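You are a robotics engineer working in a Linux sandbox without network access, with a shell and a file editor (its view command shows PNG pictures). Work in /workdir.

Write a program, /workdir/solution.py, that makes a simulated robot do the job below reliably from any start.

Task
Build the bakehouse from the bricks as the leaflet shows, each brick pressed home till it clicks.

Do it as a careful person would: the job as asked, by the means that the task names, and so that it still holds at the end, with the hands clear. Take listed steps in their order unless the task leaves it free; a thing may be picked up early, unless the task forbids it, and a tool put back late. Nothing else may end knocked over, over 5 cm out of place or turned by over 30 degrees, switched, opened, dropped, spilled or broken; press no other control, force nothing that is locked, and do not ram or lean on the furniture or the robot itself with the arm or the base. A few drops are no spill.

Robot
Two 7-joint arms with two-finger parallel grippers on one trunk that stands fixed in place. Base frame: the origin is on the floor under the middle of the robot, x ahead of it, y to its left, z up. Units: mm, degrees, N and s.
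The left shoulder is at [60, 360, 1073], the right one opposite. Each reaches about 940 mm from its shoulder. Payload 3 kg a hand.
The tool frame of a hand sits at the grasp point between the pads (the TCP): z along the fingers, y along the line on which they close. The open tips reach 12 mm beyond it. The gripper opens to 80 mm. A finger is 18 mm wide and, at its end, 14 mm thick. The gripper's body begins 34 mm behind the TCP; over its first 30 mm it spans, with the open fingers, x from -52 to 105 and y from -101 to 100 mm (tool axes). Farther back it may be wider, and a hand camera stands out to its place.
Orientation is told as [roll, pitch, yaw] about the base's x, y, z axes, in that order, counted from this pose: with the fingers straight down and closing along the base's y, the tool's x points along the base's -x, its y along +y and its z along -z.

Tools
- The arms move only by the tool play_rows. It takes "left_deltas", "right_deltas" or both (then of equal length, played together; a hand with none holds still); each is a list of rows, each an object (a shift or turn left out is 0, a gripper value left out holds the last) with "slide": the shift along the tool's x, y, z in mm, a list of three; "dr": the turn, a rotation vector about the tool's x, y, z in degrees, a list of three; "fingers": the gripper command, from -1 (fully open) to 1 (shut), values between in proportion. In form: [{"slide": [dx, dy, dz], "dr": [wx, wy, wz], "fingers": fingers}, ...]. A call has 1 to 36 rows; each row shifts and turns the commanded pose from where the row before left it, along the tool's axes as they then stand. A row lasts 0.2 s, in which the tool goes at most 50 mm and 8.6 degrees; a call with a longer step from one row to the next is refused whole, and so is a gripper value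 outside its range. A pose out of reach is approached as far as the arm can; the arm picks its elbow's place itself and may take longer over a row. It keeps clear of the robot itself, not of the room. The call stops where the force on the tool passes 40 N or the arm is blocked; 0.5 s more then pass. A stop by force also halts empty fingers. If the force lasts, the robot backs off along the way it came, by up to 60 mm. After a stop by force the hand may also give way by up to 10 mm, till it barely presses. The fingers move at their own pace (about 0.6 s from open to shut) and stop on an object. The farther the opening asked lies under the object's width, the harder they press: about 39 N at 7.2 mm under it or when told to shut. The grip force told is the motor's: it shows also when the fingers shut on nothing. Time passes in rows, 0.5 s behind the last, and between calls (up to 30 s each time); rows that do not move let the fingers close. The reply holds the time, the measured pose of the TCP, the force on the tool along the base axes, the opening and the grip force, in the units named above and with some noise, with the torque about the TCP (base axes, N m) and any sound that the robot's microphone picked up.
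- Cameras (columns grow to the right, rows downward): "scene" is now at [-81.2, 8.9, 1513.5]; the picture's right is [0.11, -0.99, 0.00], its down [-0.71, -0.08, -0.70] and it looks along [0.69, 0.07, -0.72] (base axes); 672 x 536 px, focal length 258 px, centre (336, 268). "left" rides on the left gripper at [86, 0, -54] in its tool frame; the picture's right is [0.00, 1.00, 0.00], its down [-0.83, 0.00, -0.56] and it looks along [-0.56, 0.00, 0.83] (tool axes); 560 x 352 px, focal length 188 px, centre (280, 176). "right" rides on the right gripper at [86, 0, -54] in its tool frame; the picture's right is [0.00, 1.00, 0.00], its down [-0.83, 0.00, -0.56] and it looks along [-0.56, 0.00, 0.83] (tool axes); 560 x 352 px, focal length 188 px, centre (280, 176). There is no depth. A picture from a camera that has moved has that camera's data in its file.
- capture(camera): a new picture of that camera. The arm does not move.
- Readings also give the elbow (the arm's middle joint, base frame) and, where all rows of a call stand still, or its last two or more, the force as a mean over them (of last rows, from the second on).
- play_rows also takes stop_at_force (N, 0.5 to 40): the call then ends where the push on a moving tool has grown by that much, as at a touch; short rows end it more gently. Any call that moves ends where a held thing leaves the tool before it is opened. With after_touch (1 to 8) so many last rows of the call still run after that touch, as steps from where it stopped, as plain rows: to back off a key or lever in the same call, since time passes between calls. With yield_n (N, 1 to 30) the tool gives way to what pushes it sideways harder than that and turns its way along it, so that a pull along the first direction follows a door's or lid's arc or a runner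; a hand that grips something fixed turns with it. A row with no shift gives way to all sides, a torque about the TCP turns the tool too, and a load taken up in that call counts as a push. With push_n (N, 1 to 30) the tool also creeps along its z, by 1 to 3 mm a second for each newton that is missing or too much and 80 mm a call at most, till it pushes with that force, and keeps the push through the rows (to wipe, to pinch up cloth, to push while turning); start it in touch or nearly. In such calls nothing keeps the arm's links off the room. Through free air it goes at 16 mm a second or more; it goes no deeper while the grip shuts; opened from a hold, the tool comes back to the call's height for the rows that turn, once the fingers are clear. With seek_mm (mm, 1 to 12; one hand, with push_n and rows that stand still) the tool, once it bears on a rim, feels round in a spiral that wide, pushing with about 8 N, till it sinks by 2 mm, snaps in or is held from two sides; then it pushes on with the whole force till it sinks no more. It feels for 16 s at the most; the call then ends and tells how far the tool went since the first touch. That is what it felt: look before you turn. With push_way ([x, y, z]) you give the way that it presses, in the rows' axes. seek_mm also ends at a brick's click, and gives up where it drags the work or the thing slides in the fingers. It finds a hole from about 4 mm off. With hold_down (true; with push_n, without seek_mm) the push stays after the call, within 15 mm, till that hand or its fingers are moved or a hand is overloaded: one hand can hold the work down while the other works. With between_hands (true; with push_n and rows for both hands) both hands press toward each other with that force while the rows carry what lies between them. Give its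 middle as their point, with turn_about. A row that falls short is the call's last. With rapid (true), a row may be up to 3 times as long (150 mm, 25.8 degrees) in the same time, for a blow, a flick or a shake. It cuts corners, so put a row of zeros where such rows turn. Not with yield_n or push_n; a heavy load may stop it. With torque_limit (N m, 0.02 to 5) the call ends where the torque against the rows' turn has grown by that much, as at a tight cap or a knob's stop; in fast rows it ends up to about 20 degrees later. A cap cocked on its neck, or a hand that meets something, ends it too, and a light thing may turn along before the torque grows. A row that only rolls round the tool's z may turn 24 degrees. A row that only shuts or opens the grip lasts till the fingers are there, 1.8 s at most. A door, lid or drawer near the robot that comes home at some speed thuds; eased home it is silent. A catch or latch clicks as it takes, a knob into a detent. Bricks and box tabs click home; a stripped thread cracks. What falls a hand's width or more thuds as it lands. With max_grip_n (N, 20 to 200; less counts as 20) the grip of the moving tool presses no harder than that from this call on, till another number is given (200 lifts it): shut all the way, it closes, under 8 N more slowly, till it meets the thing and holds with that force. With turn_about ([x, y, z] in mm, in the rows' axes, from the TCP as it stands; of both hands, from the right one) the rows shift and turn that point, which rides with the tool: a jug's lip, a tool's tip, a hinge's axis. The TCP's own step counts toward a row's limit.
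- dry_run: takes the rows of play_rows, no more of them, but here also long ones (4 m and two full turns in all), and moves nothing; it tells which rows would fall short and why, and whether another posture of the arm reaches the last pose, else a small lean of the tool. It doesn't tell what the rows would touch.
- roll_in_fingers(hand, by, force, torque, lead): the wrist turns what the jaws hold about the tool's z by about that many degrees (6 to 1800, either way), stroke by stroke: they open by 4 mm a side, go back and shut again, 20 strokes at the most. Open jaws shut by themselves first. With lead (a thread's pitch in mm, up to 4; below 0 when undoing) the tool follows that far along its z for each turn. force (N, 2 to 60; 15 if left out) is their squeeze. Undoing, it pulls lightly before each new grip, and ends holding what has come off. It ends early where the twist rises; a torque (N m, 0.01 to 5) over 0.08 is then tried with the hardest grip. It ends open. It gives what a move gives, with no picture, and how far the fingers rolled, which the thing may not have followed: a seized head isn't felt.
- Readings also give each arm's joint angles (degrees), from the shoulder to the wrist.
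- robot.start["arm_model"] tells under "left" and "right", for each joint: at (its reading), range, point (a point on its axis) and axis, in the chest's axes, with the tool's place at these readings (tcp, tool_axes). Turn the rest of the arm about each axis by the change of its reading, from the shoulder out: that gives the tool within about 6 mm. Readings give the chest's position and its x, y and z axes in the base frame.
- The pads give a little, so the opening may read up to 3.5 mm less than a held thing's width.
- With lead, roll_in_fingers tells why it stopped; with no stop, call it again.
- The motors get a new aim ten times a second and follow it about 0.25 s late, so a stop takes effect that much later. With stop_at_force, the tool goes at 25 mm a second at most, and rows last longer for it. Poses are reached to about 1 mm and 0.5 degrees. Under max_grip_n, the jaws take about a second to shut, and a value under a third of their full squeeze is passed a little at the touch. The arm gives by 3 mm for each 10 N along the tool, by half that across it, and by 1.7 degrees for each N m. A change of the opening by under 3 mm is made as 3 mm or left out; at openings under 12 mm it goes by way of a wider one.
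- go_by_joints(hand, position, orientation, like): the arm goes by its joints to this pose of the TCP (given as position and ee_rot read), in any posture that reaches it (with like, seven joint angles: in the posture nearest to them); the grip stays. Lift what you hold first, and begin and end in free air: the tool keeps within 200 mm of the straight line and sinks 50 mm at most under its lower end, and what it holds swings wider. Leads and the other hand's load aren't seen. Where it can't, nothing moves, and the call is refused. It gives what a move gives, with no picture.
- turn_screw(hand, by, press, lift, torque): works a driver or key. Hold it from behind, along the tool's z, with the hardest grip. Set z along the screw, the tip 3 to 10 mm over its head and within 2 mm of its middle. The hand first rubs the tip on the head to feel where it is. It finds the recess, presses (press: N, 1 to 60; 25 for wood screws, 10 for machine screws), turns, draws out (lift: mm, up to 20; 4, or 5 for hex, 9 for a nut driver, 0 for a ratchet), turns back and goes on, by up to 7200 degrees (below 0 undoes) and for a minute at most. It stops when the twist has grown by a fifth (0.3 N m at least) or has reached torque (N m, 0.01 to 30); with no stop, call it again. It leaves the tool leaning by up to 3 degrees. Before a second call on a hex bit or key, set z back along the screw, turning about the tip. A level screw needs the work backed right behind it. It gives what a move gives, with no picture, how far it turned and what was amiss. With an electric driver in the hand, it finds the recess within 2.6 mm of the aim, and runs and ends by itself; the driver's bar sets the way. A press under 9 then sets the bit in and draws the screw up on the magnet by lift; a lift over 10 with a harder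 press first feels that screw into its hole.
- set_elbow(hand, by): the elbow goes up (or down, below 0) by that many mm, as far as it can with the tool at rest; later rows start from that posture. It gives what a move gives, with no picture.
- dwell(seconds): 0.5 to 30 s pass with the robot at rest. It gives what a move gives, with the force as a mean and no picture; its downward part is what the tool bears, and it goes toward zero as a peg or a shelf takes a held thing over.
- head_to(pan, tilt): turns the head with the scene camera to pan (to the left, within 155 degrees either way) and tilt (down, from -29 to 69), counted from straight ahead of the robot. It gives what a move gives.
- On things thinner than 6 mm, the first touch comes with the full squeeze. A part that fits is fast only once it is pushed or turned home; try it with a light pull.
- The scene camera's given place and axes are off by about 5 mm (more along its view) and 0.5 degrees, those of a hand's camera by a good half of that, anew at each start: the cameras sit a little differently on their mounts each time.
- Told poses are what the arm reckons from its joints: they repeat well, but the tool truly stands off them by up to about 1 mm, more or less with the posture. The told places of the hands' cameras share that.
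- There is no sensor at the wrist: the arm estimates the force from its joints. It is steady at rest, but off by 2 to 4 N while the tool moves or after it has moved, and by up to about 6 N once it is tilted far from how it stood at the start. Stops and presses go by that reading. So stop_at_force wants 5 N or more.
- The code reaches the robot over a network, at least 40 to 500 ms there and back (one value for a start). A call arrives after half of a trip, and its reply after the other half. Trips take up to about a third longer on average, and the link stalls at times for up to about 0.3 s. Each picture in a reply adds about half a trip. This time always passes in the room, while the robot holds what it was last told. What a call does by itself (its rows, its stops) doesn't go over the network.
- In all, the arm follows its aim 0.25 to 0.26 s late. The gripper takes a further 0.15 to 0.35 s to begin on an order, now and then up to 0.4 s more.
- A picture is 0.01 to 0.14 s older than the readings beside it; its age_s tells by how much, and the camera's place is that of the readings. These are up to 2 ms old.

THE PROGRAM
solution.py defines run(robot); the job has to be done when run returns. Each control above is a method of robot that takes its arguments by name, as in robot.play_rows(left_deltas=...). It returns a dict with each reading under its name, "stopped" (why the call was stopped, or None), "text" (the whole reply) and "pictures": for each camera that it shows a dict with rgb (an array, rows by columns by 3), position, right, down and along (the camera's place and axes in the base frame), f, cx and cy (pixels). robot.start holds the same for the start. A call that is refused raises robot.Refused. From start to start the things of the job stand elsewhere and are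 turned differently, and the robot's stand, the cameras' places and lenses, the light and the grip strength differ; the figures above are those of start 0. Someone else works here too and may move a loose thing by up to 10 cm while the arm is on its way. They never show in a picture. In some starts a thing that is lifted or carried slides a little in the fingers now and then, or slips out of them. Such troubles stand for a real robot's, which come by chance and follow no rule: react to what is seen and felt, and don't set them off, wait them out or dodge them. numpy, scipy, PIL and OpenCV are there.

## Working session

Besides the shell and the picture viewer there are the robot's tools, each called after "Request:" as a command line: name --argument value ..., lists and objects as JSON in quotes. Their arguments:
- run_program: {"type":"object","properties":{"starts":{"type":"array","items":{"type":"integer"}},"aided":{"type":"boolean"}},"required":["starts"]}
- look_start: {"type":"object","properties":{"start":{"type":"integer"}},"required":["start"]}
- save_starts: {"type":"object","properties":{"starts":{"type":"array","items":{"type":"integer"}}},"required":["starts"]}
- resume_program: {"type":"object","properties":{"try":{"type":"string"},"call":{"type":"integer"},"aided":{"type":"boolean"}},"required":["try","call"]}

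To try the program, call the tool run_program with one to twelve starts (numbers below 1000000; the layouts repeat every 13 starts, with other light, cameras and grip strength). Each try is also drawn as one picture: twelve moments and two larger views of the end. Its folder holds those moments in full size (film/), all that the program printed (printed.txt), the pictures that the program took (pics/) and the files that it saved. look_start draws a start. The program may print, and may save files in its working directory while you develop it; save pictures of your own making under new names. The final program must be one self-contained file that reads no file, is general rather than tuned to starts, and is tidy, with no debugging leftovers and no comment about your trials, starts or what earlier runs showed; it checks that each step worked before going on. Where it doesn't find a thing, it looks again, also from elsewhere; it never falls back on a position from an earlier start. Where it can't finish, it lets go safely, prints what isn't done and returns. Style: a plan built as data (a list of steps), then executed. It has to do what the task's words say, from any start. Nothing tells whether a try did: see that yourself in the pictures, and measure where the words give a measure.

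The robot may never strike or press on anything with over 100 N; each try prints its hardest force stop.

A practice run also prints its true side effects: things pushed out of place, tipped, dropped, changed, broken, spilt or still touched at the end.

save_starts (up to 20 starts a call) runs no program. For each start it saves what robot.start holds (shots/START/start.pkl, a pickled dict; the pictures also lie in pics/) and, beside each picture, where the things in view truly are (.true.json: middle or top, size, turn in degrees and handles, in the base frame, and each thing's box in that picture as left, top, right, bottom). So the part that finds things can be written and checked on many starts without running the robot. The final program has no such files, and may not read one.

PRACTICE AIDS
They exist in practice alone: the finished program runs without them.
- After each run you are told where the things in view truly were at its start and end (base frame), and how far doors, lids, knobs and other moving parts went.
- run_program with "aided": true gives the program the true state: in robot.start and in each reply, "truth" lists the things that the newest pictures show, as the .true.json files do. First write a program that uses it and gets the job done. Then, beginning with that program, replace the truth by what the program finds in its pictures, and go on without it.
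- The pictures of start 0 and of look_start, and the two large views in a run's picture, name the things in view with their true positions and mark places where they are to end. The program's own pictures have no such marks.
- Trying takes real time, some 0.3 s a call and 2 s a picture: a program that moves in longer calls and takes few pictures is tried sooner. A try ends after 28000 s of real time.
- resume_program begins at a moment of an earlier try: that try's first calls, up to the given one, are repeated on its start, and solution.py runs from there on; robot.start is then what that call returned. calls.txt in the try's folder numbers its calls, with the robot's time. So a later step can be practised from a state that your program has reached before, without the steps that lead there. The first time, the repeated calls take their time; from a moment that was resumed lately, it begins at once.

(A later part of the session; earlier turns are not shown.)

```bash
cd /workdir; cat src/b_vision.py
```

```text
# ------------------------------------------------------------------------------------------
# Pictures

CAMERA_IN_TOOL = pose((86.3, 0, -54.1)) @ pose(turn=(0, 0, 90)) @ pose(turn=(-34.2, 0, 0))
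UNSEEN, TABLE, GREENISH, NEUTRAL, REDDISH, WARM = range(6)
ON_TABLE = (10, 10, 1, 0, 0, 10)
FINE = 4  # drawings are made this many times finer than the picture


def blur(image, sigma):
    return cv2.GaussianBlur(image, (0, 0), sigma)


def weighted_blur(image, weight, sigma):
    weight = weight.astype(np.float32)
    return blur(image * weight[..., None], sigma) / (blur(weight, sigma)[..., None] + 1e-12)


def disc(radius):
    return cv2.getStructuringElement(cv2.MORPH_ELLIPSE, (2 * int(radius) + 1,) * 2)


def grown(mask, radius):
    return cv2.dilate(np.uint8(mask), disc(radius)) > 0


def opened(mask, radius):
    return cv2.morphologyEx(np.uint8(mask), cv2.MORPH_OPEN, disc(radius)) > 0


def pixels_of(mask):
    return cv2.findNonZero(np.uint8(mask))[:, 0] + 0.5


def finger_pieces(width):
    """Convex pieces that cover both fingers, in the tool frame."""
    pieces = []
    for side in (-1, 1):
        def ys(inner, outer):
            return side * (width / 2 + inner), side * (width / 2 + outer)
        pieces += [corners((-9.5, 9.5), ys(0, 14.5), (-5.5, 13)),
                   np.r_[corners((-10, 10), ys(8, 15), (-5,)), corners((-12, 12), ys(17, 27), (-22,))],
                   corners((-12, 12), ys(10, 27), (-40, -19))]
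    return pieces


class View:
    """A hand camera's picture, with its pixels sorted into colour families."""

    def __init__(self, picture, mount, width):
        self.rgb = picture["rgb"].astype(np.float32)
        self.focal, self.centre = picture["f"], np.array([picture["cx"], picture["cy"]])
        self.size = np.array(self.rgb.shape[1::-1])
        axes = np.stack([picture["right"], picture["down"], picture["along"]], 1)
        self.told = pose(picture["position"], Rotation.from_matrix(axes).as_rotvec(degrees=True))
        self.tool = self.told @ inv(CAMERA_IN_TOOL)
        self.width = width
        self.use_mount(mount)
        self.sort_colours()

    def use_mount(self, mount):
        self.camera = self.told @ mount
        self.eye = self.camera[:3, 3]
        self.from_base = inv(self.camera)
        pieces = finger_pieces(self.width) + [corners((-22, 22), (-105, 105), (-45, -31))]
        self.hand = self.cover([carry(self.tool, piece) for piece in pieces], 3)

    def project(self, points):
        seen = carry(self.from_base, points)
        return seen[..., :2] / np.maximum(seen[..., 2:], 5) * self.focal + self.centre

    def on_plane(self, pixels, z):
        flat_rays = (np.asarray(pixels, float) - self.centre) / self.focal
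        rays = np.concatenate([flat_rays, np.ones_like(flat_rays[..., :1])], -1) @ self.camera[:3, :3].T
        return self.eye + rays * (z - self.eye[2]) / np.minimum(rays[..., 2:], -1e-3)

    def cover(self, pieces, margin=0):
        """The pixels that convex pieces (points in the base frame) cover."""
        mask = np.zeros(self.size[::-1], np.uint8)
        for piece in pieces:
            cv2.fillConvexPoly(mask, np.round((hull(self.project(piece)) - 0.5) * 8).astype(np.int32), 1, shift=3)
        return cv2.dilate(mask, disc(margin)) > 0

    @property
    def blind(self):
        """The pixels that tell nothing about the table: the hand, the room and the picture's rim."""
        return self.hand | grown(np.pad(self.over_table[1:-1, 1:-1] == 0, 1, constant_values=True), 1)

    def sort_colours(self):
        """The purple table top serves as the reference that takes the colour cast out. A blurred
        edge pixel goes to the table or to the part, whichever makes up most of its colour."""
        smooth = blur(self.rgb, 0.6)
        red, green, blue = np.log(smooth + 8).transpose(2, 0, 1)
        purple = ((red + blue) / 2 - green > 0.14) & (blue > green + 0.03) & (red < blue + 0.35) & ~self.hand
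        reference = np.median(smooth[purple], 0) if purple.sum() > 500 else (118, 96, 133)
        smooth = smooth / np.float32(reference) * np.float32((120, 90, 150))
        self.logs = np.log(smooth + 8)
        family = self.families(self.logs)
        other = opened(family != TABLE, 1)
        near = grown(other, 3)
        ground = weighted_blur(smooth, ~near + 1e-4 * ~other, 4)
        part = weighted_blur(smooth, other * norm(smooth - ground, axis=-1) ** 2, 1.3)
        share = ((smooth - ground) * (part - ground)).sum(-1) / (norm(part - ground, axis=-1) ** 2 + 1)
        on_top = ~grown(~other, 1) | other & (share > 0.3) | near & (share > 0.5)
        gaps = [cv2.distanceTransform(np.uint8(~opened(family == f, 2 if f == REDDISH else 1)), cv2.DIST_L2, 3)
                for f in range(GREENISH, WARM + 1)]
        self.family = np.where(on_top, GREENISH + np.argmin(gaps, 0), TABLE).astype(np.uint8)
        bare = opened(~on_top & ~self.hand, 5)
        self.over_table = np.zeros(bare.shape, np.uint8)
        if bare.any():
            cv2.fillConvexPoly(self.over_table, np.int32(hull(pixels_of(bare))), 1)

    def families(self, logs):
        a, b = self.chroma(logs)
        return np.select([logs.max(-1) < 3.6, (logs[..., 2] > 3.9) & (0.45 * a + 0.89 * b > 0.21) & (a < 0.45) & (a > -0.05), a < -0.16,
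                          (np.hypot(a, b) < 0.27) | (b > a), b > -0.45 * a], [NEUTRAL, TABLE, GREENISH, NEUTRAL, REDDISH], WARM)

    @staticmethod
    def chroma(logs):
        return logs[..., 0] - logs[..., 1] - 0.09, logs[..., 2] - logs[..., 1] - 0.13

    def colour_of(self, patch):
        """The name of a patch's colour. Glare pales it, so its most saturated pixels give the hue."""
        inner = next(core for core in (~grown(~patch, 2), ~grown(~patch, 1), patch) if core.sum() >= min(12, patch.sum()))
        ground = grown(patch, 12) & ~grown(patch, 5) & (self.family == TABLE)
        logs = self.logs[inner] - (np.median(self.logs[ground].mean(1)) if ground.any() else 4.75)
        a, b = self.chroma(logs)
        saturation = np.hypot(a, b)
        if np.percentile(saturation, 85) < 0.3:
            dark, light = np.percentile(logs.mean(1), (15, 80))
            return "white" if light > 0.37 else "black" if dark < -1.25 else "grey"
        vivid = saturation >= np.median(saturation)
        hue = np.degrees(np.median(np.arctan2(-b[vivid], a[vivid])))
        if abs(hue) > 105:
            return "green"
        if hue < 20 and np.percentile(saturation, 85) > 0.75:
            return "red"
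        if np.median(logs[:, 0]) < 0.08:
            return "brown" if hue > 0 and np.percentile(logs[:, 0], 85) > -1.0 else "black"
        return "yellow" if hue > 70 else "orange"

    def from_above(self, image, z, origin, shape, step):
        """An image laid out on the level z: columns run along x, rows along y."""
        grid = np.array([[step, 0, origin[0]], [0, step, origin[1]], [0, 0, z], [0, 0, 1]])
        lens = np.array([[self.focal, 0, self.centre[0] - 0.5], [0, self.focal, self.centre[1] - 0.5], [0, 0, 1]])
        to_pixels = lens @ self.from_base[:3] @ grid
        laid = cv2.warpPerspective(image.astype(np.float32), to_pixels, shape,
                                   flags=cv2.INTER_LINEAR | cv2.WARP_INVERSE_MAP)
        columns, rows = np.meshgrid(np.arange(shape[0]), np.arange(shape[1]))
        return laid * (to_pixels[2, 0] * columns + to_pixels[2, 1] * rows + to_pixels[2, 2] > 1)


def match_outline(view, kind, patch, hidden, guess, radius, yaw_range):
    """The place and yaw near a guessed pose at which a part's outline best covers a patch."""
    evidence = np.where(patch, 1, np.where(hidden, 0, np.where(view.family == TABLE, -1, -0.3)))
    z, middle = guess[2, 3] + kind.height / 2, guess[:2, 3]
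    step = np.clip(norm(kind.half) / 25, 1, 2)
    count = 0 if kind.form == "round" else int(yaw_range / np.clip(250 / norm(kind.half), 3, 8)) + 1
    centred = shifted(guess, -guess[:3, 3])
    turns = [flat(0, 0, 0, yaw) @ centred for yaw in np.linspace(-yaw_range, yaw_range, 2 * count + 1) * bool(count)]
    outlines = []
    for turn in turns:
        rays = carry(turn, kind.shell) + guess[:3, 3] - view.eye
        outlines.append(hull(view.eye + rays * (z - view.eye[2]) / np.minimum(rays[:, 2:], -1)) - middle)
    inner = int(min(np.abs(np.concatenate(outlines)).max(), 200) / step) + 2
    reach = int(radius / step) + 1
    laid = view.from_above(evidence, z, middle - (inner + reach) * step, (2 * (inner + reach) + 1,) * 2, step)
    best = (-np.inf, guess)
    for turn, outline in zip(turns, outlines):
        stamp = np.zeros((2 * inner + 1,) * 2, np.uint8)
        cv2.fillConvexPoly(stamp, np.round((outline / step + inner) * 8).astype(np.int32), 1, shift=3)
        scores = cv2.matchTemplate(laid, stamp.astype(np.float32), cv2.TM_CCORR)
        top = scores.max()
        if top > best[0]:
            rows, columns = np.nonzero(scores >= top - 0.002 * abs(top))
            place = middle + (np.array([columns.mean(), rows.mean()]) - reach) * step
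            best = (top, shifted(turn, (*place, guess[2, 3])))
    return best[1]


def fit_rim(view, kind, patch, hidden, guess, leeway):
    """Refines a part's pose until its outline runs along the border between a patch and the table."""
    table = (view.family == TABLE) & ~hidden & ~patch
    rim = [pixels_of(border) + half
           for border, half in (((patch[:, 1:] & table[:, :-1]) | (patch[:, :-1] & table[:, 1:]), (0.5, 0)),
                                ((patch[1:] & table[:-1]) | (patch[:-1] & table[1:]), (0, 0.5))) if border.any()]
    if sum(map(len, rim)) < 20:
        return guess
    rim = np.concatenate(rim)
    rim = rim[::len(rim) // 250 + 1]
    spread = np.diag(leeway)[np.flatnonzero(leeway)]

    def placed(values):
        change = values @ spread
        return guess @ pose(change[:3], change[3:])

    def errors(values):
        pixels = view.project(carry(placed(values), kind.shell))
        outline = pixels[cv2.convexHull(np.float32(pixels), returnPoints=False)[:, 0]]
        normals = (np.roll(outline, -1, 0) - outline)[:, ::-1] * (1, -1)
        normals /= norm(normals, axis=1, keepdims=True) + 1e-9
        outside = (rim @ normals.T - (outline * normals).sum(1)).max(1)
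        return np.r_[np.arcsinh(outside - 0.7), 2 * values]

    return placed(least_squares(errors, np.zeros(len(spread)), loss="soft_l1", x_scale=0.1, max_nfev=20, ftol=1e-4).x)


def draw(canvas, solid, placed, focal, centre, first_shade):
    """Paints a solid's shade numbers; placed is its pose in the camera frame."""
    def paint(polygons, shade):
        seen = carry(placed, polygons)
        seen = seen[seen[..., 2].min(1) > 10]
        if len(seen):
            pixels = (seen[..., :2] / seen[..., 2:] * focal + centre) * FINE - 0.5
            cv2.fillPoly(canvas, list(np.round(pixels * 16).astype(np.int32)), int(first_shade + shade), shift=4)

    eye = inv(placed)[:3, 3]
    for polygons, normal, shade in solid.faces:
        facing = (eye - polygons[:, 0]) @ normal > 0
        if facing.any():
            paint(polygons[facing], shade)
    sight = eye - solid.holes
    slip = sight[:, :2] * HOLE_DEPTH / (np.abs(sight[:, 2:]) + HOLE_DEPTH)
    shows = (norm(slip, axis=1) < 1.9 * HOLE_RADIUS) & (sight[:, 2] > 0)
    if shows.any():
        slip = slip[shows]
        angles = (np.arctan2(slip[:, 1:], slip[:, :1])
                  + np.arccos(norm(slip, axis=1, keepdims=True) / 2 / HOLE_RADIUS) * np.linspace(-1, 1, 7))
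        arc = np.stack([np.cos(angles), np.sin(angles)], -1) * HOLE_RADIUS
        floor = np.concatenate([arc, slip[:, None] - arc[:, 1:-1]], 1)
        paint(solid.holes[shows][:, None] + np.pad(floor, ((0, 0), (0, 0), (0, 1))), HOLE_FLOOR)


Fit = namedtuple("Fit", "pose information misfit")


def fit_looks(view, group, guess, leeway, scales, hidden, behind=(), prior=None):
    """Refines the pose of a rigid group of parts until its drawing matches the picture.

    group lists (kind, pose in the group), behind lists (solid, pose in the base frame) in drawing
    order. leeway gives the spread of the six pose values about the prior (0 holds one fixed).
    The faces' colours are fitted too, and only local contrast counts, so shadows and glare do not.
    """
    leeway = np.array(leeway, float)
    free = np.flatnonzero(leeway)
    prior = guess if prior is None else prior
    points = np.concatenate([carry(at, kind.box) for kind, at in group])
    pixels = view.project(carry(guess, points))
    low = np.clip(pixels.min(0) - 12, 0, view.size - 24).astype(int)
    high = np.clip(pixels.max(0) + 12, low + 24, view.size).astype(int)
    window = np.s_[low[1]:high[1], low[0]:high[0]]
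    size = tuple(int(n) for n in high - low)
    usable = ~hidden[window]
    eye = carry(inv(guess), view.eye)
    group = sorted(group, key=lambda part: (round(part[1][2, 3]), -norm(part[1][:3, 3] - eye)))
    backdrop = np.zeros((size[1] * FINE, size[0] * FINE), np.uint8)
    for i, (solid, at) in enumerate(behind):
        draw(backdrop, solid, view.from_base @ at, view.focal, view.centre - low, 1 + i * SHADES)
    own = 1 + len(behind) * SHADES
    mm_per_pixel = norm(eye - points.mean(0)) / view.focal
    nudges = 0.6 * mm_per_pixel * np.r_[np.ones(3), np.full(3, 57.3 / norm(points, axis=1).mean())]

    def drawing(at):
        canvas = backdrop.copy()
        for i, (kind, local) in enumerate(group):
            draw(canvas, kind, view.from_base @ at @ local, view.focal, view.centre - low, own + i * SHADES)
        return canvas

    def shrunk(image):
        return cv2.resize(image, size, interpolation=cv2.INTER_AREA).astype(np.float32)

    result = Fit(guess, None, 1.0)
    for scale in scales:
        soft = np.hypot(scale, 0.6)
        canvas = drawing(result.pose)
        seen = blur(view.rgb[window], scale)
        near = cv2.dilate(shrunk(cv2.compare(canvas, own, cv2.CMP_GE)), disc(2 * scale + 2)) > 0
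        near &= usable
        if near.sum() < 40:
            return Fit(guess, None, 1.0)
        shades = np.flatnonzero(cv2.calcHist([canvas], [0], None, [256], [0, 256]))
        shares = np.stack([blur(shrunk(cv2.compare(canvas, int(s), cv2.CMP_EQ)), soft)[near] / 255 for s in shades], 1)
        kernel = (int(6 * soft + 2) | 1,) * 2
        weight = near.astype(np.float32)[..., None]

        def local_mean(image):
            def spread(values):
                return cv2.blur(cv2.blur(values, kernel), kernel).reshape(values.shape)
            return spread(image * weight) / (spread(weight) + 1e-4)

        for _ in range(2):
            weighted = shares * weight[near]
            means = weighted.T @ seen[near] / (weighted.sum(0)[:, None] + 1e-6)
            colours = np.linalg.solve(weighted.T @ shares + 0.3 * np.eye(len(shades)),
                                      weighted.T @ seen[near] + 0.3 * means)
            model = np.zeros_like(seen)
            model[near] = shares @ colours
            seen_detail, model_detail = seen - local_mean(seen), model - local_mean(model)
            gain = np.clip((local_mean(seen_detail * model_detail) + 10) / (local_mean(model_detail ** 2) + 10), 0, 3)
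            residual = seen_detail - gain * model_detail
            error = local_mean((residual ** 2).sum(-1, keepdims=True))
            weight = near[..., None] / (1 + error / (3 * np.median(error[near]) + 4))
        palette = np.zeros((256, 1, 3), np.uint8)
        palette[shades, 0] = np.clip(0.8 * colours + 20, 0, 255)
        slopes = []
        for i in free:
            nudge = np.eye(6)[i] * nudges[i] * soft
            ahead, back = (shrunk(cv2.applyColorMap(drawing(result.pose @ pose(d[:3], d[3:])), palette))
                           for d in (nudge, -nudge))
            change = blur(ahead - back, soft) / (0.8 * 2 * nudge[i])
            slopes.append((gain * (change - local_mean(change)))[near].ravel())
        slopes, weights, errors = np.array(slopes, float), np.repeat(weight[near], 3), residual[near].ravel()
        weights = weights / (np.average(errors ** 2, weights=weights) * 12 * np.pi * soft ** 2 + 1e-6)
        information = np.zeros((6, 6))
        information[np.ix_(free, free)] = (slopes * weights) @ slopes.T
        stiffness = leeway[free] ** -2
        step = np.zeros(6)
        step[free] = np.linalg.solve(information[np.ix_(free, free)] + np.diag(stiffness),
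                                     slopes @ (weights * errors) - stiffness * six(inv(prior) @ result.pose)[free])
        misfit = np.sqrt((errors ** 2).sum() / ((seen_detail[near] ** 2).sum() + 1e-6))
        result = Fit(result.pose @ pose(step[:3], step[3:]), information, misfit)
    return result


Sighting = namedtuple("Sighting", "kind pose score distance patch cut")


def patches_of(mask):
    mask = cv2.morphologyEx(np.uint8(mask), cv2.MORPH_CLOSE, disc(1))
    contours = cv2.findContours(np.uint8(opened(mask, 2)), cv2.RETR_EXTERNAL, cv2.CHAIN_APPROX_SIMPLE)[0]
    return [cv2.drawContours(np.zeros_like(mask), [contour], 0, 1, -1) > 0 for contour in contours]


def readings_of(view, patch, table, hidden):
    """The parts that would explain a patch, the best first."""
    outline = hull(view.on_plane(hull(pixels_of(patch)), table + 10))
    middle = flat(*(outline.max(0) + outline.min(0)) / 2, table)
    distance = norm(middle[:3, 3] - view.eye)
    if (not 120 < cv2.contourArea(outline) < 32000 or np.ptp(outline, axis=0).max() > 300
            or distance > 2.2 * (view.eye[2] - table)):
        return []
    colour = view.colour_of(patch)
    cut = grown(patch, 3)[hidden].any()
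    readings = [Sighting(UNKNOWN, middle, 0.65, distance, patch, cut)]
    for kind in KINDS:
        if kind.colour == colour:
            at = match_outline(view, kind, patch, hidden, middle, 14, kind.period / 2)
            at = fit_rim(view, kind, patch, hidden, at, ON_TABLE)
            drawn = view.cover([carry(at, kind.shell)])
            shown = drawn & (patch | ~hidden & (view.family == TABLE))
            whole = shown.sum() / (cv2.contourArea(hull(view.project(carry(at, kind.shell)))) + 1)
            score = (shown & patch).sum() / (shown | patch).sum() * min(1, whole + 0.12)
            readings.append(Sighting(kind, at, score, distance, patch, cut))
    return sorted(readings, key=lambda reading: -reading.score)


def sight_parts(view, table, hidden):
    """What lies on the table in one picture; a patch that no part fits is an unknown thing."""
    sightings = []
    for patch in patches_of((view.family != TABLE) & ~hidden):
        found = readings_of(view, patch, table, hidden)[:1]
        if found and found[0].score < 0.78:
            pieces = [piece for family in range(GREENISH, WARM + 1) for piece in patches_of(patch & (view.family == family))]
            split = [s for piece in pieces if len(pieces) > 1 for s in readings_of(view, piece, table, hidden)[:1]]
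            if any(s.score > found[0].score + 0.1 for s in split):
                found = split
        sightings += [s for s in found if not s.cut or s.score > 0.78 and s.kind is not ROUND]
    return sightings


def examine(view, sighting, table, hidden):
    """Fits a sighted part closely. Kinds and turns with a like outline are told apart by their looks."""
    trials = []
    for reading in readings_of(view, sighting.patch, table, hidden):
        kind = reading.kind
        if kind is not UNKNOWN and reading.score > sighting.score - 0.12:
            turns = (0, 180) if kind is ROOF else (0, 90, 180, 270) if kind is YELLOW else (0,)
            for turn in turns:
                guess = match_outline(view, kind, sighting.patch, hidden, reading.pose @ flat(0, 0, 0, turn), 12, 20)
                guess = fit_rim(view, kind, sighting.patch, hidden, guess, ON_TABLE)
                trials.append((kind, fit_looks(view, [(kind, np.eye(4))], guess, ON_TABLE, (1.4, 0.9), hidden)))
    if not trials:
        return UNKNOWN, Fit(sighting.pose, None, 1.0)
    kind, fit = min(trials, key=lambda trial: trial[1].misfit)
    return kind, fit_looks(view, [(kind, np.eye(4))], fit.pose, ON_TABLE, (0.8, 0.7), hidden)


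def measure(view, group, guess, hidden, leeway, radius=15, yaw_range=9):
    """Fits the first part of a group, with the rest on it, within a radius of a guessed pose.
    Returns None for a poor fit; one that glare spoils still counts if the outline agrees."""
    kind, scales = group[0][0], (1.2, 0.8, 0.7)
    stuff = view.family == GREENISH if kind is BASE else view.family != TABLE
    rough = guess
    if radius:
        near = view.cover([carry(guess, kind.shell)])
        patches = [patch for patch in patches_of(stuff & ~hidden) if (patch & near).sum() > 0.15 * patch.sum()]
        if not patches:
            return None
        patch = np.any(patches, 0) & stuff
        outside = hidden | (view.family != TABLE) & ~patch
        rough = match_outline(view, kind, patch, outside, guess, radius, yaw_range)
        rough = fit_rim(view, kind, patch, outside, rough, np.multiply(leeway, (1, 1, 1, 0, 0, 1)))
        scales = (2.2, 1.6) + scales
    fit = fit_looks(view, group, rough, leeway, scales, hidden, prior=level(rough, guess[2, 3]))
    drawn = view.cover([carry(fit.pose, kind.shell)])
    shown = ~hidden & ~view.cover([carry(fit.pose @ at, other.shell) for other, at in group[1:]], 2)
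    wrong = ~grown(~drawn, 2) & (view.family == TABLE) | grown(drawn, 8) & ~grown(drawn, 4) & stuff
    return fit if fit.misfit < (0.88 if (wrong & shown).sum() < 0.02 * (drawn & shown).sum() else 0.45) else None


def gauge_table(view):
    """The table's height, from how large the base plate looks; None unless all of it is in view."""
    for patch in sorted(patches_of((view.family == GREENISH) & ~view.blind), key=np.sum)[-1:]:
        middle, sides, yaw = cv2.minAreaRect(hull(view.on_plane(hull(pixels_of(patch)), view.eye[2] - 300)))
        if 1.3 < max(sides) / min(sides) < 2 and not grown(patch, 3)[view.blind].any():
            scale = np.sqrt(4 * np.prod(BASE.half) / np.prod(sides))
            place = view.eye + scale * 1.04 * (np.r_[middle, view.eye[2] - 300] - view.eye) - (0, 0, PLATE)
            guess = flat(*place, yaw + 90 * (sides[0] < sides[1]))
            fit = measure(view, [(BASE, np.eye(4))], guess, view.blind, (30, 30, 30, 0, 0, 10))
            return fit and fit.pose[2, 3]
    return None


def solve_mount(sights, guess):
    """From fits of one part in several views: how the camera really sits on its mount, the part's
    pose, and how badly the views disagree."""
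    floor = np.diag((0.3, 0.3, 0.3, 0.7, 0.7, 0.25)) ** 2
    roots = [inv(np.linalg.cholesky(inv(fit.information + 0.01 * np.eye(6)) + floor)) for _, fit in sights]

    def unpack(values):
        return pose(values[:3], values[3:6]), guess @ flat(*values[6:])

    def errors(values):
        mount, at = unpack(values)
        return np.concatenate([root @ six(inv(view.told @ mount @ view.from_base @ fit.pose) @ at)
                               for root, (view, fit) in zip(roots, sights)] + [values[:6] / (3, 3, 5, 0.4, 0.4, 0.4)])

    result = least_squares(errors, np.zeros(10), loss="soft_l1")
    return *unpack(result.x), np.sqrt(np.mean(result.fun ** 2))
```

```bash
cd /workdir; cat src/e_planner.py; cat probes/dbg.py; cat dev.py; cat build.sh
```

```text
# ------------------------------------------------------------------------------------------
# Deciding what to do next

Grip = namedtuple("Grip", "hand tilt cost")
Pick = namedtuple("Pick", "cost arm start grip")
Carry = namedtuple("Carry", "arm item hand start goal step")
Drag = namedtuple("Drag", "arm item hand width shift")
FINGER_ROOM, MOAT, EASY_REACH = 4.5, 22.0, 10.0
TIP_GAP = {ORANGE: 2.5, BEAM: 1.0, ROOF: 3.0, YELLOW: 3.0}


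def opening(kind):
    return 2 * (kind.half[1] + FINGER_ROOM)


def tip_drop(tilt):
    """How far the lowest edge of tilted finger tips lies under the TCP."""
    return TIP * np.cos(np.radians(tilt)) + 9 * abs(np.sin(np.radians(tilt)))


@lru_cache(None)
def grips_of(kind):
    """Hand poses in a part's frame. The fingers close across its width, their tips above the studs it will sit on."""
    grips = []
    itself = Obstacles([(kind, np.eye(4))])
    slope = kind.form == "slope"
    offsets = (0,) if kind is ROUND else (0, -24, 24) if kind.half[0] > 40 else (0, -4, 4)
    for turn, tilt, offset in product((0, 180) if slope else (0,), (0, 15, -15, 25, 35, 45), offsets):
        gap = min(TIP_GAP.get(kind, 6.5), 3 if tilt > 15 else np.inf)
        hand = hand_pose((offset - 4 * (kind is ROOF), 0, gap + tip_drop(tilt)), turn, tilt)
        if itself.gap(hand, np.array(HAND_BODY)) > 1.5:
            grips.append(Grip(hand, tilt, abs(tilt) / 10 + (tilt < 0) / 2 + abs(offset) / 6))
    return grips


def backed_off(hand):
    """The pose from which the hand takes its last look at what it will grip."""
    return hand @ pose((0, 0, -55))


class Planner:
    """Knows the table and the house so far, and picks the next carry or drag."""

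    def __init__(self, arms, table):
        self.arms, self.table = arms, table
        self.base = None
        self.built = []

    @property
    def remaining(self):
        return PLAN[len(self.built):]

    @property
    def loose(self):
        return [item for item in self.table.items if item is not self.base]

    def house(self, base, steps):
        return [(step.kind, base @ step.at) for step in steps]

    def obstacles(self, without=None, base=None, steps=None):
        things = [(item.kind, item.pose) for item in self.loose if item is not without] + self.table.backdrop()
        if self.base and without is not self.base:
            base = self.base.pose if base is None else base
            things += [(BASE, base)] + self.house(base, self.built if steps is None else steps)
        return Obstacles(things)

    def candidates(self, kind):
        """The items that may be of a kind, the likeliest first."""
        def belief(item):
            return item.votes[kind] / (sum(item.votes.values()) + 0.1)

        return sorted((item for item in self.loose if item.votes[kind] > 0), key=lambda item: -belief(item))

    def step_for(self, item):
        return next((step for step in self.remaining if step.kind is item.kind), None)

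    @staticmethod
    @lru_cache(None)
    def fittings(index):
        """For each grip that clears the house at a step: its cost, and the part's and the hand's pose on the plate."""
        step = PLAN[index]
        house = Obstacles((earlier.kind, earlier.at) for earlier in PLAN[:index]
                          if earlier.at[2, 3] + earlier.kind.height > step.at[2, 3] + 1)
        pieces = hand_pieces(opening(step.kind))
        result = {}
        for grip in grips_of(step.kind):
            if grip.tilt <= 15 and abs(grip.hand[0, 3]) < 10:
                for at in step.kind.stances(step.at):
                    gap = house.gap(at @ grip.hand, pieces)
                    if gap > 2.5:
                        result.setdefault(id(grip), []).append((8 / gap, at, at @ grip.hand))
        return result

    def picks(self, kind, at, obstacles):
        """The ways in which a part that lies at a pose can be gripped, the best first."""
        picks, pieces = [], hand_pieces(opening(kind))
        for start, grip in product(kind.stances(at), grips_of(kind)):
            hand = start @ grip.hand
            arms = [arm for arm in self.arms if arm.reaches(hand) and arm.reaches(backed_off(hand))]
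            gap = obstacles.gap(hand, pieces) if arms else 0
            for arm in arms if gap > 1 else ():
                stay = min(norm(six(inv(arm.aim) @ backed_off(hand))) / 100, 0.8)
                strain = max(0, 1.5 - arm.spare_reach(hand) / 20) + (arm.roll(hand) / arm.ROLL_RANGE) ** 6
                picks.append(Pick(grip.cost + 5 / gap + stay + 0.5 * strain, arm, start, grip))
        return sorted(picks, key=lambda pick: pick.cost)

    def direct(self, item, at, step, base, steps):
        """The carry from a pose straight to a step's place, if there is one."""
        fittings = self.fittings(next(i for i, other in enumerate(PLAN) if other is step))
        best = (np.inf, None)
        for pick in self.picks(step.kind, at, self.obstacles(item, base, steps)):
            for cost, goal, hand in fittings.get(id(pick.grip), ()):
                hand = base @ hand
                if pick.cost + cost < best[0] and pick.arm.reaches(hand, spare=EASY_REACH):
                    cost += pick.cost + (pick.arm.roll(hand) / pick.arm.ROLL_RANGE) ** 4
                    if cost < best[0]:
                        best = (cost, Carry(pick.arm, item, pick.start @ pick.grip.hand, pick.start, goal, step))
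        return best[1]

    def placers(self, index, base, shifts=0, spare=0):
        """For each arm, whether it reaches a step's place."""
        hands = [hand for options in self.fittings(index).values() for _, _, hand in options]
        return np.array([np.any([arm.reaches(base @ hand, shifts, EASY_REACH + spare) for hand in hands], 0)
                         for arm in self.arms])

    def in_the_way(self, item, shift):
        """The other things that lie on an item's way, or too near where it ends."""
        goal = item.footprint + shift[:2]
        way = hull(np.r_[item.footprint, goal])
        return [other for other in self.loose if other is not item and (
            distance_between(other.footprint, goal) < MOAT - 8 * (not shift.any())
            or shift.any() and distance_between(other.footprint, way) < 8)]

    def on_the_top(self, outline, shifts):
        """For each shift, whether an outline lies well within the table top."""
        inside = cv2.distanceTransform(self.table.known_top(), cv2.DIST_L2, 3) * self.table.CELL
        cells = np.clip(self.table.cells(outline + shifts[:, None, :2]), 0, np.subtract(self.table.SHAPE, 1))
        return inside[cells[..., 1], cells[..., 0]].min(1) > 20

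    def site_shift(self):
        """Where to the base plate is best slid so that the arms can build on it with the fewest extra moves."""
        shifts = np.array([(x, y, 0) for x in range(-300, 101, 20) for y in range(-400, 401, 20)], float)
        moved = shifts.any(1)
        cost = np.where(moved & ~self.on_the_top(self.base.footprint, shifts), np.inf, moved + norm(shifts, axis=1) / 300)
        taken = []
        for index in range(len(self.built), len(PLAN)):
            can = self.placers(index, self.base.pose, shifts, 14 * moved)
            item = next((item for item in self.candidates(PLAN[index].kind) if item not in taken), None)
            taken.append(item)
            far = np.array([norm(item.pose[:2, 3] - arm.shoulder[:2]) if item else 0 for arm in self.arms])
            extra = (far > 770) * (1.0 if far.min() < 770 else 0.5 * (far > far.min()))
            cost += np.where(can, extra[:, None], np.inf).min(0)
        best = (np.inf, None)
        for i in np.argsort(cost):
            if cost[i] >= best[0]:
                break
            total = cost[i] + len(self.in_the_way(self.base, shifts[i]))
            if total < best[0]:
                best = (total, shifts[i])
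        return best[1]

    def spots(self, item, site):
        """Free poses on the table for a part, the nearest first; they keep clear of the plate and its way."""
        others = [other.footprint for other in self.loose if other is not item]
        plate = footprint(BASE, site)
        zones = [(outline, 26) for outline in others] + [(plate, 50), (hull(np.r_[plate, self.base.footprint]), 24)]
        free = self.table.known_top()
        for outline, _ in zones:
            cv2.fillConvexPoly(free, self.table.cells(outline), 0)
        room = cv2.distanceTransform(free, cv2.DIST_L2, 3)[::3, ::3] * self.table.CELL
        rows, columns = np.nonzero(room > 22 + min(item.kind.half))
        places = self.table.CORNER + 3 * self.table.CELL * np.c_[columns, rows]
        cost = norm(places - item.pose[:2, 3], axis=1) - 2 * np.minimum(room[rows, columns], 35 + max(item.kind.half))
        nearest = np.min([norm(places - arm.shoulder[:2], axis=1) for arm in self.arms], 0)
        for i in np.argsort(cost):
            for turn in (0, 30, -30, 60, -60, 90, -90, 135, -135, 180) if 480 < nearest[i] < 745 else ():
                at = flat(*places[i], self.table.height, yaw_of(item.pose) + turn)
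                outline = footprint(item.kind, at)
                if ((turn or norm(places[i] - item.pose[:2, 3]) > 15)
                        and all(distance_between(outline, zone) > margin for zone, margin in zones)):
                    yield at

    def set_aside(self, item, site, picks=None, avoid=None):
        """A carry to a free spot: one from which the part can be built in later, if there is any."""
        step, obstacles = self.step_for(item), self.obstacles(item)
        picks = self.picks(item.kind, item.pose, obstacles) if picks is None else picks
        if not picks:
            return None
        index = next((i for i, other in enumerate(PLAN) if other is step), None)
        placers = [arm for arm, can in zip(self.arms, self.placers(index, site)) if can] if step else self.arms
        pieces, fallback, tries = hand_pieces(opening(item.kind)), None, 0
        for at in self.spots(item, site):
            near = any(norm(at[:2, 3] - arm.shoulder[:2]) < 755 for arm in placers)
            if (fallback and not near) or (avoid is not None and distance_between(footprint(item.kind, at), avoid) < 24):
                continue
            for pick in picks[:12]:
                goal = at @ inv(item.pose) @ pick.start
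                hand = goal @ pick.grip.hand
                if pick.arm.reaches(hand, spare=EASY_REACH) and obstacles.gap(hand, pieces) > 5:
                    move = Carry(pick.arm, item, pick.start @ pick.grip.hand, pick.start, goal, None)
                    if step is None or near and self.direct(item, at, step, site, PLAN[:index]):
                        return move
                    fallback, tries = fallback or move, tries + near
                    break
            if tries > 150:
                break
        return fallback

    def drag(self, item, shift):
        """A way to slide an item by pressing the finger tips on it."""
        if item is self.base:
            width, points = 56, [(u, v) for u in (0, -40, 40) for v in (0, -28, 28)]
            things = self.house(item.pose, self.built)
        else:
            width, points = SHUT, [(10.5 - item.kind.half[0] if item.kind.form == "slope" else 0, 0)]
            things = []
            lever = carry(inv(item.pose), carry(item.pose, (*points[0], 0)) + 11 * shift / norm(shift))
            if (abs(lever[:2]) > item.kind.half).any():
                return None
        pieces, others, own = hand_pieces(width), self.obstacles(item), Obstacles(things)
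        best = (np.inf, None)
        for arm, point, tilt, yaw in product(self.arms, points, (0, 15, 25, 35, 45), range(0, 360, 15)):
            place = carry(item.pose, (*point, item.kind.height + STUD_HEIGHT + tip_drop(tilt)))
            hand = hand_pose(place, yaw_of(item.pose) + yaw, tilt)
            tips = carry(inv(item.pose) @ hand, [(0, side * (width / 2 + 7), 0) for side in (-1, 1)])
            cost = (tilt / 15 + norm(point) / 30 + (arm.roll(hand) / arm.ROLL_RANGE) ** 4
                    + max(0, 1.5 - arm.spare_reach(hand) / 10)
                    + min(norm(six(inv(arm.aim) @ backed_off(hand))) / 100, 0.8))
            if (cost < best[0] and (item is not self.base or (abs(tips[:, :2]) < np.subtract(BASE.half, 6)).all())
                    and arm.reaches(hand, np.array([0 * shift, shift])).all() and arm.reaches(backed_off(hand))
                    and own.gap(hand, pieces) > 4
                    and all(others.gap(shifted(hand, s * shift), pieces) > 2 for s in np.linspace(0, 1, 9))):
                best = (cost, Drag(arm, item, hand, width, shift))
        return best[1]

    def slide_free(self, item, site):
        """Slides a part that no grip gets at to where one does, or first clears its way."""
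        options, plate = [], self.base.footprint
        fixed = Obstacles(self.table.backdrop() + [(BASE, self.base.pose)] + self.house(self.base.pose, PLAN))
        for angle, length in product(range(0, 360, 15), (40, 60, 80, 110)):
            shift = length * np.array([np.cos(np.radians(angle)), np.sin(np.radians(angle)), 0])
            way = hull(np.r_[item.footprint, item.footprint + shift[:2]])
            if (distance_between(way, plate) > min(10, distance_between(item.footprint, plate) - 1)
                    and self.on_the_top(item.footprint, shift[None])[0]
                    and any(pick.arm.reaches(pick.start @ pick.grip.hand, spare=2 * EASY_REACH)
                            for pick in self.picks(item.kind, shifted(item.pose, shift), fixed))):
                blockers = self.in_the_way(item, shift)
                options.append((len(blockers), length, abs(angle - 180), shift, blockers, way))
        for _, _, _, shift, blockers, way in sorted(options, key=lambda option: option[:3]):
            move = self.set_aside(blockers[0], site, avoid=way) if blockers else self.drag(item, shift)
            if move:
                return move
        return None

    def move_away(self, item, site):
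        """Any move that gets a part toward a better spot: a carry, clearing its neighbours, or a drag."""
        move = self.set_aside(item, site)
        fixed = Obstacles(self.table.backdrop() + [(BASE, self.base.pose)] + self.house(self.base.pose, self.built))
        if move is None and self.picks(item.kind, item.pose, fixed):
            room = footprint(UNKNOWN, item.pose @ np.diag([3.0, 3.0, 1, 1]))
            near = sorted((other for other in self.loose if other is not item and distance_between(other.footprint, room) < 20),
                          key=lambda other: distance_between(other.footprint, item.footprint))
            move = next(filter(None, (self.set_aside(other, site, avoid=room) for other in near)), None)
        return move or self.slide_free(item, site)

    def next_move(self, item):
        """The next thing to do toward building an item in as the next step."""
        shift = self.site_shift()
        if shift is None:
            return None
        site = shifted(self.base.pose, shift)
        blockers = self.in_the_way(self.base, shift)
        blockers.sort(key=lambda other: min(norm(other.pose[:3, 3] - arm.aim[:3, 3]) for arm in self.arms))
        move = next(filter(None, (self.move_away(other, site) for other in blockers)), None)
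        if move or shift.any():
            return move or self.drag(self.base, shift)
        step, after = self.remaining[0], PLAN[:len(self.built) + 1]
        for other in self.loose:
            if (other is not item and self.step_for(other) and distance_between(other.footprint, self.base.footprint) < 110
                    and not self.picks(other.kind, other.pose, self.obstacles(other, steps=after))):
                move = move or self.move_away(other, site)
        return move or self.direct(item, item.pose, step, site, self.built) or self.move_away(item, site)
import pickle, time, traceback
np.set_printoptions(precision=2, suppress=True, linewidth=200)
LOG = open('log.txt', 'w')
def log(*a):
    print(*a, file=LOG, flush=True)
G = dict(n=0, truth={}, b=None)
def tname(t): return t['name']
def _look(self):
    r = self.robot.capture(camera=self.side)
    v = View(r['pictures'][self.side], self.mount, self.width)
    b = G['b']
    pickle.dump(dict(pic=r['pictures'][self.side], width=self.width, side=self.side, truth=r.get('truth'), mount=self.mount,
                     load=self.load and (self.load.kind.name, self.load.at), table=b.table.height, built=len(b.planner.built),
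                     base=b.planner.base and b.planner.base.pose, tool=self.tool), open(f"v{G['n']:03d}.pkl", 'wb'))
    G['truth'] = r.get('truth') or []
    log(f"  look v{G['n']:03d} {self.side} at", self.tool[:3, 3], round(heading(self.tool)), 'cam-tcp', v.tool[:3, 3] - self.tool[:3, 3], 'cpu', round(time.process_time()), 'J', np.round(self.reply[self.side + '_joint angles']).astype(int).tolist())
    G['n'] += 1
    return v
Arm.look = _look
_play = Arm.play
def _p(self, poses, width=None, **o):
    ok = _play(self, poses, width, **o)
    r = self.reply
    extra = [l for l in r['text'].splitlines() if 'heard' in l or 'reach' in l or 'left the' in l]
    if o or not ok or extra or width is not None and len(poses) == 1:
        log('   play', self.side[0], len(poses), {k: v for k, v in o.items() if k != 'push_way'}, 't', r['t'], 'at', self.tool[:3, 3], 'off', six(inv(poses[-1]) @ self.tool), 'F', r[self.side + '_wrist_force'], 'w', self.width, (r['stopped'] or '')[:70], extra)
    return ok
Arm.play = _p
def wrap_fn(name, show):
    f = globals()[name]
    def g(*a, **k):
        r = f(*a, **k); show(r, *a); return r
    globals()[name] = g
def near_truth(at):
    ts = [t for t in G['truth'] if 'centre' in t]
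    if not ts: return ''
    t = min(ts, key=lambda t: norm(np.array(t['centre'][:2]) - at[:2, 3]))
    return f"| {t['name'][:26]} {t['centre']} {t['yaw']}"
wrap_fn('solve_mount', lambda r, *a: log('  mount', six(r[0]), 'target', six(r[1]), 'discord', round(r[2], 2), len(a[0])))
wrap_fn('measure', lambda r, *a: log('  measure', a[1][0][0].name, *((six(r.pose), round(r.misfit, 2)) if r else [None])))
wrap_fn('examine', lambda r, *a: log('  examine', a[1].kind.name, '->', r[0].name, six(r[1].pose), round(r[1].misfit, 2), near_truth(r[1].pose)))
def wrap_m(cls, name, before=None, after=None):
    f = getattr(cls, name)
    def g(*a, **k):
        if before: before(*a)
        r = f(*a, **k)
        if after: after(r, *a)
        return r
    setattr(cls, name, g)
wrap_m(Builder, '__init__', after=lambda r, b, *a: G.update(b=b))
wrap_m(Builder, 'perform', before=lambda b, m: log('PERFORM', type(m).__name__, m.arm.side, m.item.kind.name, six(m.item.pose)[[0, 1, 5]], 'tilt', round(norm(yaw_and_lean(m.hand)[1])), m.shift if isinstance(m, Drag) else ('step' if m.step else six(m.goal)[[0, 1, 5]])))
wrap_m(Builder, 'measure_load', after=lambda r, b, arm, *a: log('  load', six(DOWN @ arm.load.at), round(r, 2)))
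wrap_m(Builder, 'measure_seat', after=lambda r, b, arm, *a: log('  seat base', six(r[0]), 'part rel', six(inv(r[0] @ b.planner.remaining[0].at) @ r[1] @ arm.load.at)[:3], 'pos', (inv(r[0]) @ r[1] @ arm.load.at)[:3, 3]))
wrap_m(Builder, 'get_bearings', after=lambda r, b: log('MAP', b.table.height, [(i.kind.name, i.pose[:2, 3].round().tolist(), round(float(i.votes[i.kind] / sum(i.votes.values())), 2)) for i in b.table.items]))
wrap_m(Arm, 'settle', after=lambda r, arm, goal, sw: log('  settled', six(inv(arm.tool) @ goal)))
wrap_m(Builder, 'gap_under', after=lambda r, *a: log('  GAP', round(r, 2)))
def _bias(r, b, arm, *a):
    if arm.load:
        keep = arm.load
        try:
            base, hand = b.measure_seat(arm, 15)
            seat = min(arm.load.kind.stances(base @ b.planner.remaining[0].at), key=lambda at: abs(wrap(yaw_of(at) - yaw_of(hand @ arm.load.at))))
            log('  BIAS', arm.load.kind.name, 'clicked', r, six(inv(seat) @ hand @ arm.load.at), 'cam dir', round(wrap(heading(hand) + 180 - yaw_of(seat))))
        except Trouble as t: log('  BIAS failed', t)
        arm.load = keep
wrap_m(Builder, 'push_home', after=_bias)
_print = print
def print(*a, **k):
    _print(*a, **k)
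    if 'file' not in k: _print('!!', *a, file=LOG, flush=True)
import glob,pickle,json,time,sys
exec(''.join(open(f).read() for f in sorted(glob.glob('/workdir/src/[a-y]_*.py'))))
np.set_printoptions(precision=2,suppress=True,linewidth=170)
TN={'green base plate':BASE,'orange two-by-two building plate':ORANGE,'grey two-by-two brick':GREY,'white two-by-six arch brick':ARCH,'white two-by-two brick':WHITE,'brown two-by-eight building plate':BEAM,'red two-by-two brick':RED,'red two-by-three sloped brick':ROOF,'black two-by-two brick':BLACK,'brown two-by-two brick':BROWN,'white round brick':ROUND,'yellow two-by-two sloped brick':YELLOW}
def truth(s):
    d={}
    for c in ['scene','left','right']:
        for t in json.load(open(f'/workdir/shots/{s}/pics/000_{c}.true.json'))['things']: d[(t['name'],tuple(t['centre']))]=t
    return [t for t in d.values() if t['name'] in TN]
FC=np.array([(0,0,0),(150,80,120),(0,180,0),(200,200,200),(0,0,255),(0,160,255)],np.uint8)
def overlay(view,parts=(),sc=1,fam=False,col=(0,255,255)):
    im=FC[view.family] if fam else view.rgb[...,::-1].astype(np.uint8).copy()
    im=cv2.resize(im,None,fx=sc,fy=sc,interpolation=cv2.INTER_NEAREST if fam else cv2.INTER_CUBIC)
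    for c in cv2.findContours(view.hand.astype(np.uint8),cv2.RETR_LIST,cv2.CHAIN_APPROX_SIMPLE)[0]: cv2.polylines(im,[((c+.5)*sc).astype(np.int32)],True,(255,200,0),1)
    for kind,at in parts:
        eye=carry(inv(at),view.eye)
        for P,n,sh in kind.faces:
            if sh in (6,7,8,9,11): continue
            for p in P[(eye-P[:,0])@n>0]: cv2.polylines(im,[np.round((view.project(carry(at,p))*sc-.5)*16).astype(np.int32)],True,col,1,cv2.LINE_AA,4)
    return np.ascontiguousarray(im[::-1,::-1])
def tile(ims,cols,name='/workdir/pics/a.png'):
    h=max(i.shape[0] for i in ims);w=max(i.shape[1] for i in ims)
    ims=[np.pad(i,((0,h-i.shape[0]),(0,w-i.shape[1]),(0,0))) for i in ims]
    while len(ims)%cols: ims.append(ims[0]*0)
    cv2.imwrite(name,np.vstack([np.hstack(ims[i:i+cols]) for i in range(0,len(ims),cols)]))
def loadv(run,n):
    d=pickle.load(open(glob.glob(f'/workdir/runs/{run:03d}_*/v{n:03d}.pkl')[0],'rb'))
    return View(d['pic'],d['mount'],d['width']),d
def crop(view,im,at,kind,sc,m=15):
    px=view.project(carry(at,kind.box));lo=np.clip(px.min(0)-m,0,None).astype(int);hi=np.minimum(px.max(0)+m,view.size).astype(int)
    return np.ascontiguousarray(im[::-1,::-1][lo[1]*sc:hi[1]*sc,lo[0]*sc:hi[0]*sc][::-1,::-1])
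#!/bin/bash
# usage: build.sh [extra files...]
cd /workdir
python - "$@" <<'P'
import glob,sys
parts=[open(f).read().strip('\n') for f in sorted(glob.glob('src/[a-y]_*.py'))+sys.argv[1:]]
open('solution.py','w').write('\n\n\n'.join(parts)+'\n')
P
python -m py_compile solution.py
```

```bash
cd /workdir; cat runs/017_start1/log.txt | cut -c1-260 | tail -30; echo; cat runs/017_start1/printed.txt; tail -5 runs/017_start1/calls.txt | cut -c1-300
```

```text
  look v015 left at [676.3 161.7 838.4] -150 cam-tcp [ 0.13 -1.21 -0.62] cpu 13 J [19, 32, 0, 113, -60, 26, -78]
  measure orange plate [709.94 178.85 739.35   0.06   0.21 -34.55] 0.31
  look v016 left at [712.7 190.4 817. ] -105 cam-tcp [ 0.39 -0.85 -1.17] cpu 13 J [2, 42, 14, 97, -14, 42, -82]
  measure orange plate [712.08 179.   740.29  -0.18  -0.19 -34.59] 0.33
  look v017 left at [729.  147.2 838. ] -60 cam-tcp [ 0.4  -0.86 -0.54] cpu 13 J [24, 63, -2, 52, -16, 89, -34]
  measure orange plate [713.54 179.25 738.93  -0.01   0.32 -34.47] 0.3
  look v018 left at [700.1 184.2 816.5] -15 cam-tcp [ 0.3  -0.94 -0.73] cpu 14 J [18, 40, -3, 100, 3, 40, -2]
  measure orange plate [713.73 180.95 739.93  -0.12   0.01 -34.9 ] 0.31
  look v019 left at [708.3 171.2 816.7] 80 cam-tcp [ 0.2  -0.32 -0.9 ] cpu 14 J [34, 44, -20, 96, 20, 44, 84]
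  measure orange plate [711.07 181.16 741.98  -0.52  -0.   -34.55] 0.31
  mount [-0.9  -2.31  1.29  0.04  0.05  0.02] target [711.79 180.6  738.     0.     0.   -34.54] discord 0.91 7
  look v020 right at [ 653.7 -494.3  915.3] 167 cam-tcp [ 0.18 -0.34  0.18] cpu 14 J [-11, 20, -9, 133, -42, -10, -142]
  look v021 right at [ 668.1 -320.8  915.1] -176 cam-tcp [-0.14 -0.66  0.37] cpu 15 J [7, 20, -11, 132, -45, -10, -139]
  look v022 right at [ 641.9 -153.3  913.6] -161 cam-tcp [ 0.26 -0.71  0.57] cpu 16 J [21, 21, -9, 130, -48, -9, -137]
  look v023 right at [ 743.2 -138.   843.9] -162 cam-tcp [ 0.09 -0.27  0.07] cpu 18 J [6, 41, 9, 106, -36, 4, -151]
  measure green base plate [ 781.91 -124.72  740.65   -0.13    0.31  -70.61] 0.63
  look v024 right at [ 789.4 -121.4  821.7] -157 cam-tcp [-0.14 -0.54  0.03] cpu 18 J [4, 61, 23, 64, -24, 59, -174]
  measure green base plate [ 781.77 -125.01  741.29   -0.18    0.24  -70.6 ] 0.38
  look v025 right at [ 746.1 -108.3  843.5] 153 cam-tcp [-0.21 -0.24  0.35] cpu 20 J [27, 43, -6, 96, -42, 28, -94]
  measure green base plate [ 783.52 -125.08  741.37   -0.06    0.54  -70.55] 0.59
  look v026 right at [ 784.1 -135.   821.8] 108 cam-tcp [-0.29 -0.41  0.47] cpu 20 J [13, 56, 6, 69, -7, 55, -87]
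  measure green base plate [ 784.63 -126.99  741.8    -0.02   -0.08  -70.6 ] 0.52
  look v027 right at [ 771.5 -128.6  821.1] 18 cam-tcp [-0.09 -0.54  1.51] cpu 22 J [25, 54, -10, 73, 10, 53, -4]
  measure green base plate [ 782.23 -129.46  741.56    0.15   -0.32  -70.58] 0.34
  look v028 right at [ 778.5 -116.4  821.6] -77 cam-tcp [ 0.11 -0.41  0.53] cpu 22 J [36, 60, -26, 68, 26, 58, 84]
  measure green base plate [ 779.89 -126.93  741.44   -0.1    -0.31  -70.55] 0.36
  mount [ 1.95  0.77  0.57  0.16  0.11 -0.01] target [ 782.23 -127.09  741.04    0.      0.    -70.53] discord 0.59 6
   play r 36 {} t 141.0 at [ 763.5 -125.2 1026.5] off [  6.18 -16.69   4.59 -46.58  -8.48 125.4 ] F [0.1, -1.5, -0.1] w 0.0  ['right hand out of reach, approached as far as the arm can: row 20 (row 20: the arm is stretched; short by 1.0 mm and 8.0 degrees)']
   play r 17 {} t 141.9 at [ 762.1 -125.5 1026.8] off [  5.39 -15.75   3.81 -45.53  -8.6  121.57] F [0.9, 0.4, 1.1] w 0.0  ['right hand out of reach, approached as far as the arm can: row 1 (row 1: the arm is stretched; short by 1.0 mm and 4.0 degrees)']
!! Stopped: the right hand didn't get where it was sent.

Stopped: the right hand didn't get where it was sent.
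62 128.8 s play_rows
63 128.9 s capture
64 141.0 s play_rows
65 141.9 s play_rows
66 145.6 s play_rows
```

```bash
cd /workdir; grep -E "BIAS|GAP|!!|PERFORM" runs/017_start9/log.txt | cut -c1-200
```

```text
PERFORM Carry right red slope [706.73 -98.19 134.51] tilt 0 [705.   -30.   164.51]
PERFORM Drag right green base plate [ 629.74 -288.55  -89.91] tilt 0 [  0. 120.   0.]
PERFORM Carry left orange plate [831.48 299.44 -47.13] tilt 0 step
!! Step 2: the fingers don't hold the orange plate.
PERFORM Carry left orange plate [828.97 299.13 -47.68] tilt 0 step
  BIAS orange plate clicked True [ 0.    0.01  0.01  0.18 -0.34  0.28] cam dir 180
  GAP 0.82
PERFORM Carry right grey brick [778.39 -79.7   23.97] tilt 0 step
  BIAS grey brick clicked True [ 0.85  0.05 -0.34 -0.12 -0.16  0.12] cam dir 180
  GAP -0.09
PERFORM Carry right grey brick [ 595.52 -432.61  -10.6 ] tilt 0 step
  BIAS grey brick clicked True [ 0.22 -0.15 -0.11 -0.22  0.03 -0.31] cam dir -180
  GAP -0.17
PERFORM Carry right white arch [831.32   4.94  51.46] tilt 15 [735.   150.    51.46]
PERFORM Carry left white arch [734.35 151.08  52.3 ] tilt 0 step
  BIAS white arch clicked True [ 0.06  0.1   0.09  0.32 -0.03  0.14] cam dir 180
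  GAP 0.54
PERFORM Carry left white brick [694.48 239.68 -28.53] tilt 0 step
  BIAS white brick clicked True [0.35 0.14 0.04 0.09 0.05 0.1 ] cam dir 180
  GAP 0.78
PERFORM Carry right white brick [ 786.44 -280.62   32.98] tilt 0 step
  BIAS white brick clicked True [ 0.45 -0.34 -0.09 -0.26 -0.21 -0.12] cam dir -179
  GAP -0.01
PERFORM Carry left long brown plate [642.53 361.32 -87.15] tilt 0 step
  BIAS long brown plate clicked True [ 0.24  0.37  2.84  0.19 -0.19  0.05] cam dir 180
  GAP 2.42
  GAP -0.09
PERFORM Carry right red brick [ 655.58 -520.53    5.22] tilt 0 step
  BIAS red brick clicked True [-0.17  0.73  3.79 -0.1   0.14 -0.12] cam dir 180
  GAP 0.51
PERFORM Carry right red slope [ 798.61 -191.67   14.79] tilt 0 step
  BIAS red slope clicked True [ 2.42 -0.53 -2.02  0.37 -0.13 -0.31] cam dir -180
  GAP -1.25
PERFORM Carry right red slope [706.81 -29.81 164.37] tilt 15 step
!! Step 7: the house isn't where it was.
PERFORM Carry right red slope [708.38 -30.05 163.98] tilt 15 step
  BIAS failed the red slope doesn't sit right in the fingers
  BIAS red slope clicked False [ 2.81 -0.28  1.23  0.23  0.8  -0.27] cam dir 0
  BIAS failed the red slope doesn't sit right in the fingers
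!! Step 7: the house isn't where it was.
PERFORM Carry right red slope [707.23 -28.54 164.21] tilt 15 step
  BIAS red slope clicked True [-0.85  0.23 -1.36 -0.13 -0.31  0.4 ] cam dir 0
  GAP -0.29
PERFORM Carry right black brick [ 761.54 -524.65   22.1 ] tilt 0 step
  BIAS black brick clicked True [-0.82  0.78  3.49  0.23 -0.15  0.3 ] cam dir -180
  GAP 0.86
PERFORM Carry left brown brick [747.59  51.13 -42.92] tilt 15 step
  BIAS brown brick clicked False [ 0.51 -0.13  3.76  0.76 -0.05  0.34] cam dir 180
  GAP -0.38
  GAP -0.28
PERFORM Carry right white round brick [588.27 -51.61   0.21] tilt 0 step
  BIAS white round brick clicked True [ 0.5  -0.2   4.88 -0.52 -0.61  0.11] cam dir -180
  GAP 1.34
  GAP 0.23
PERFORM Carry right yellow slope [ 861.57 -451.04  -34.76] tilt 15 [ 795.   -450.    -64.76]
PERFORM Carry right yellow slope [ 795.35 -450.08  -64.56] tilt 15 step
  BIAS yellow slope clicked True [-0.18 -0.09  0.36  0.18  0.09  0.34] cam dir 0
  GAP -0.55
```

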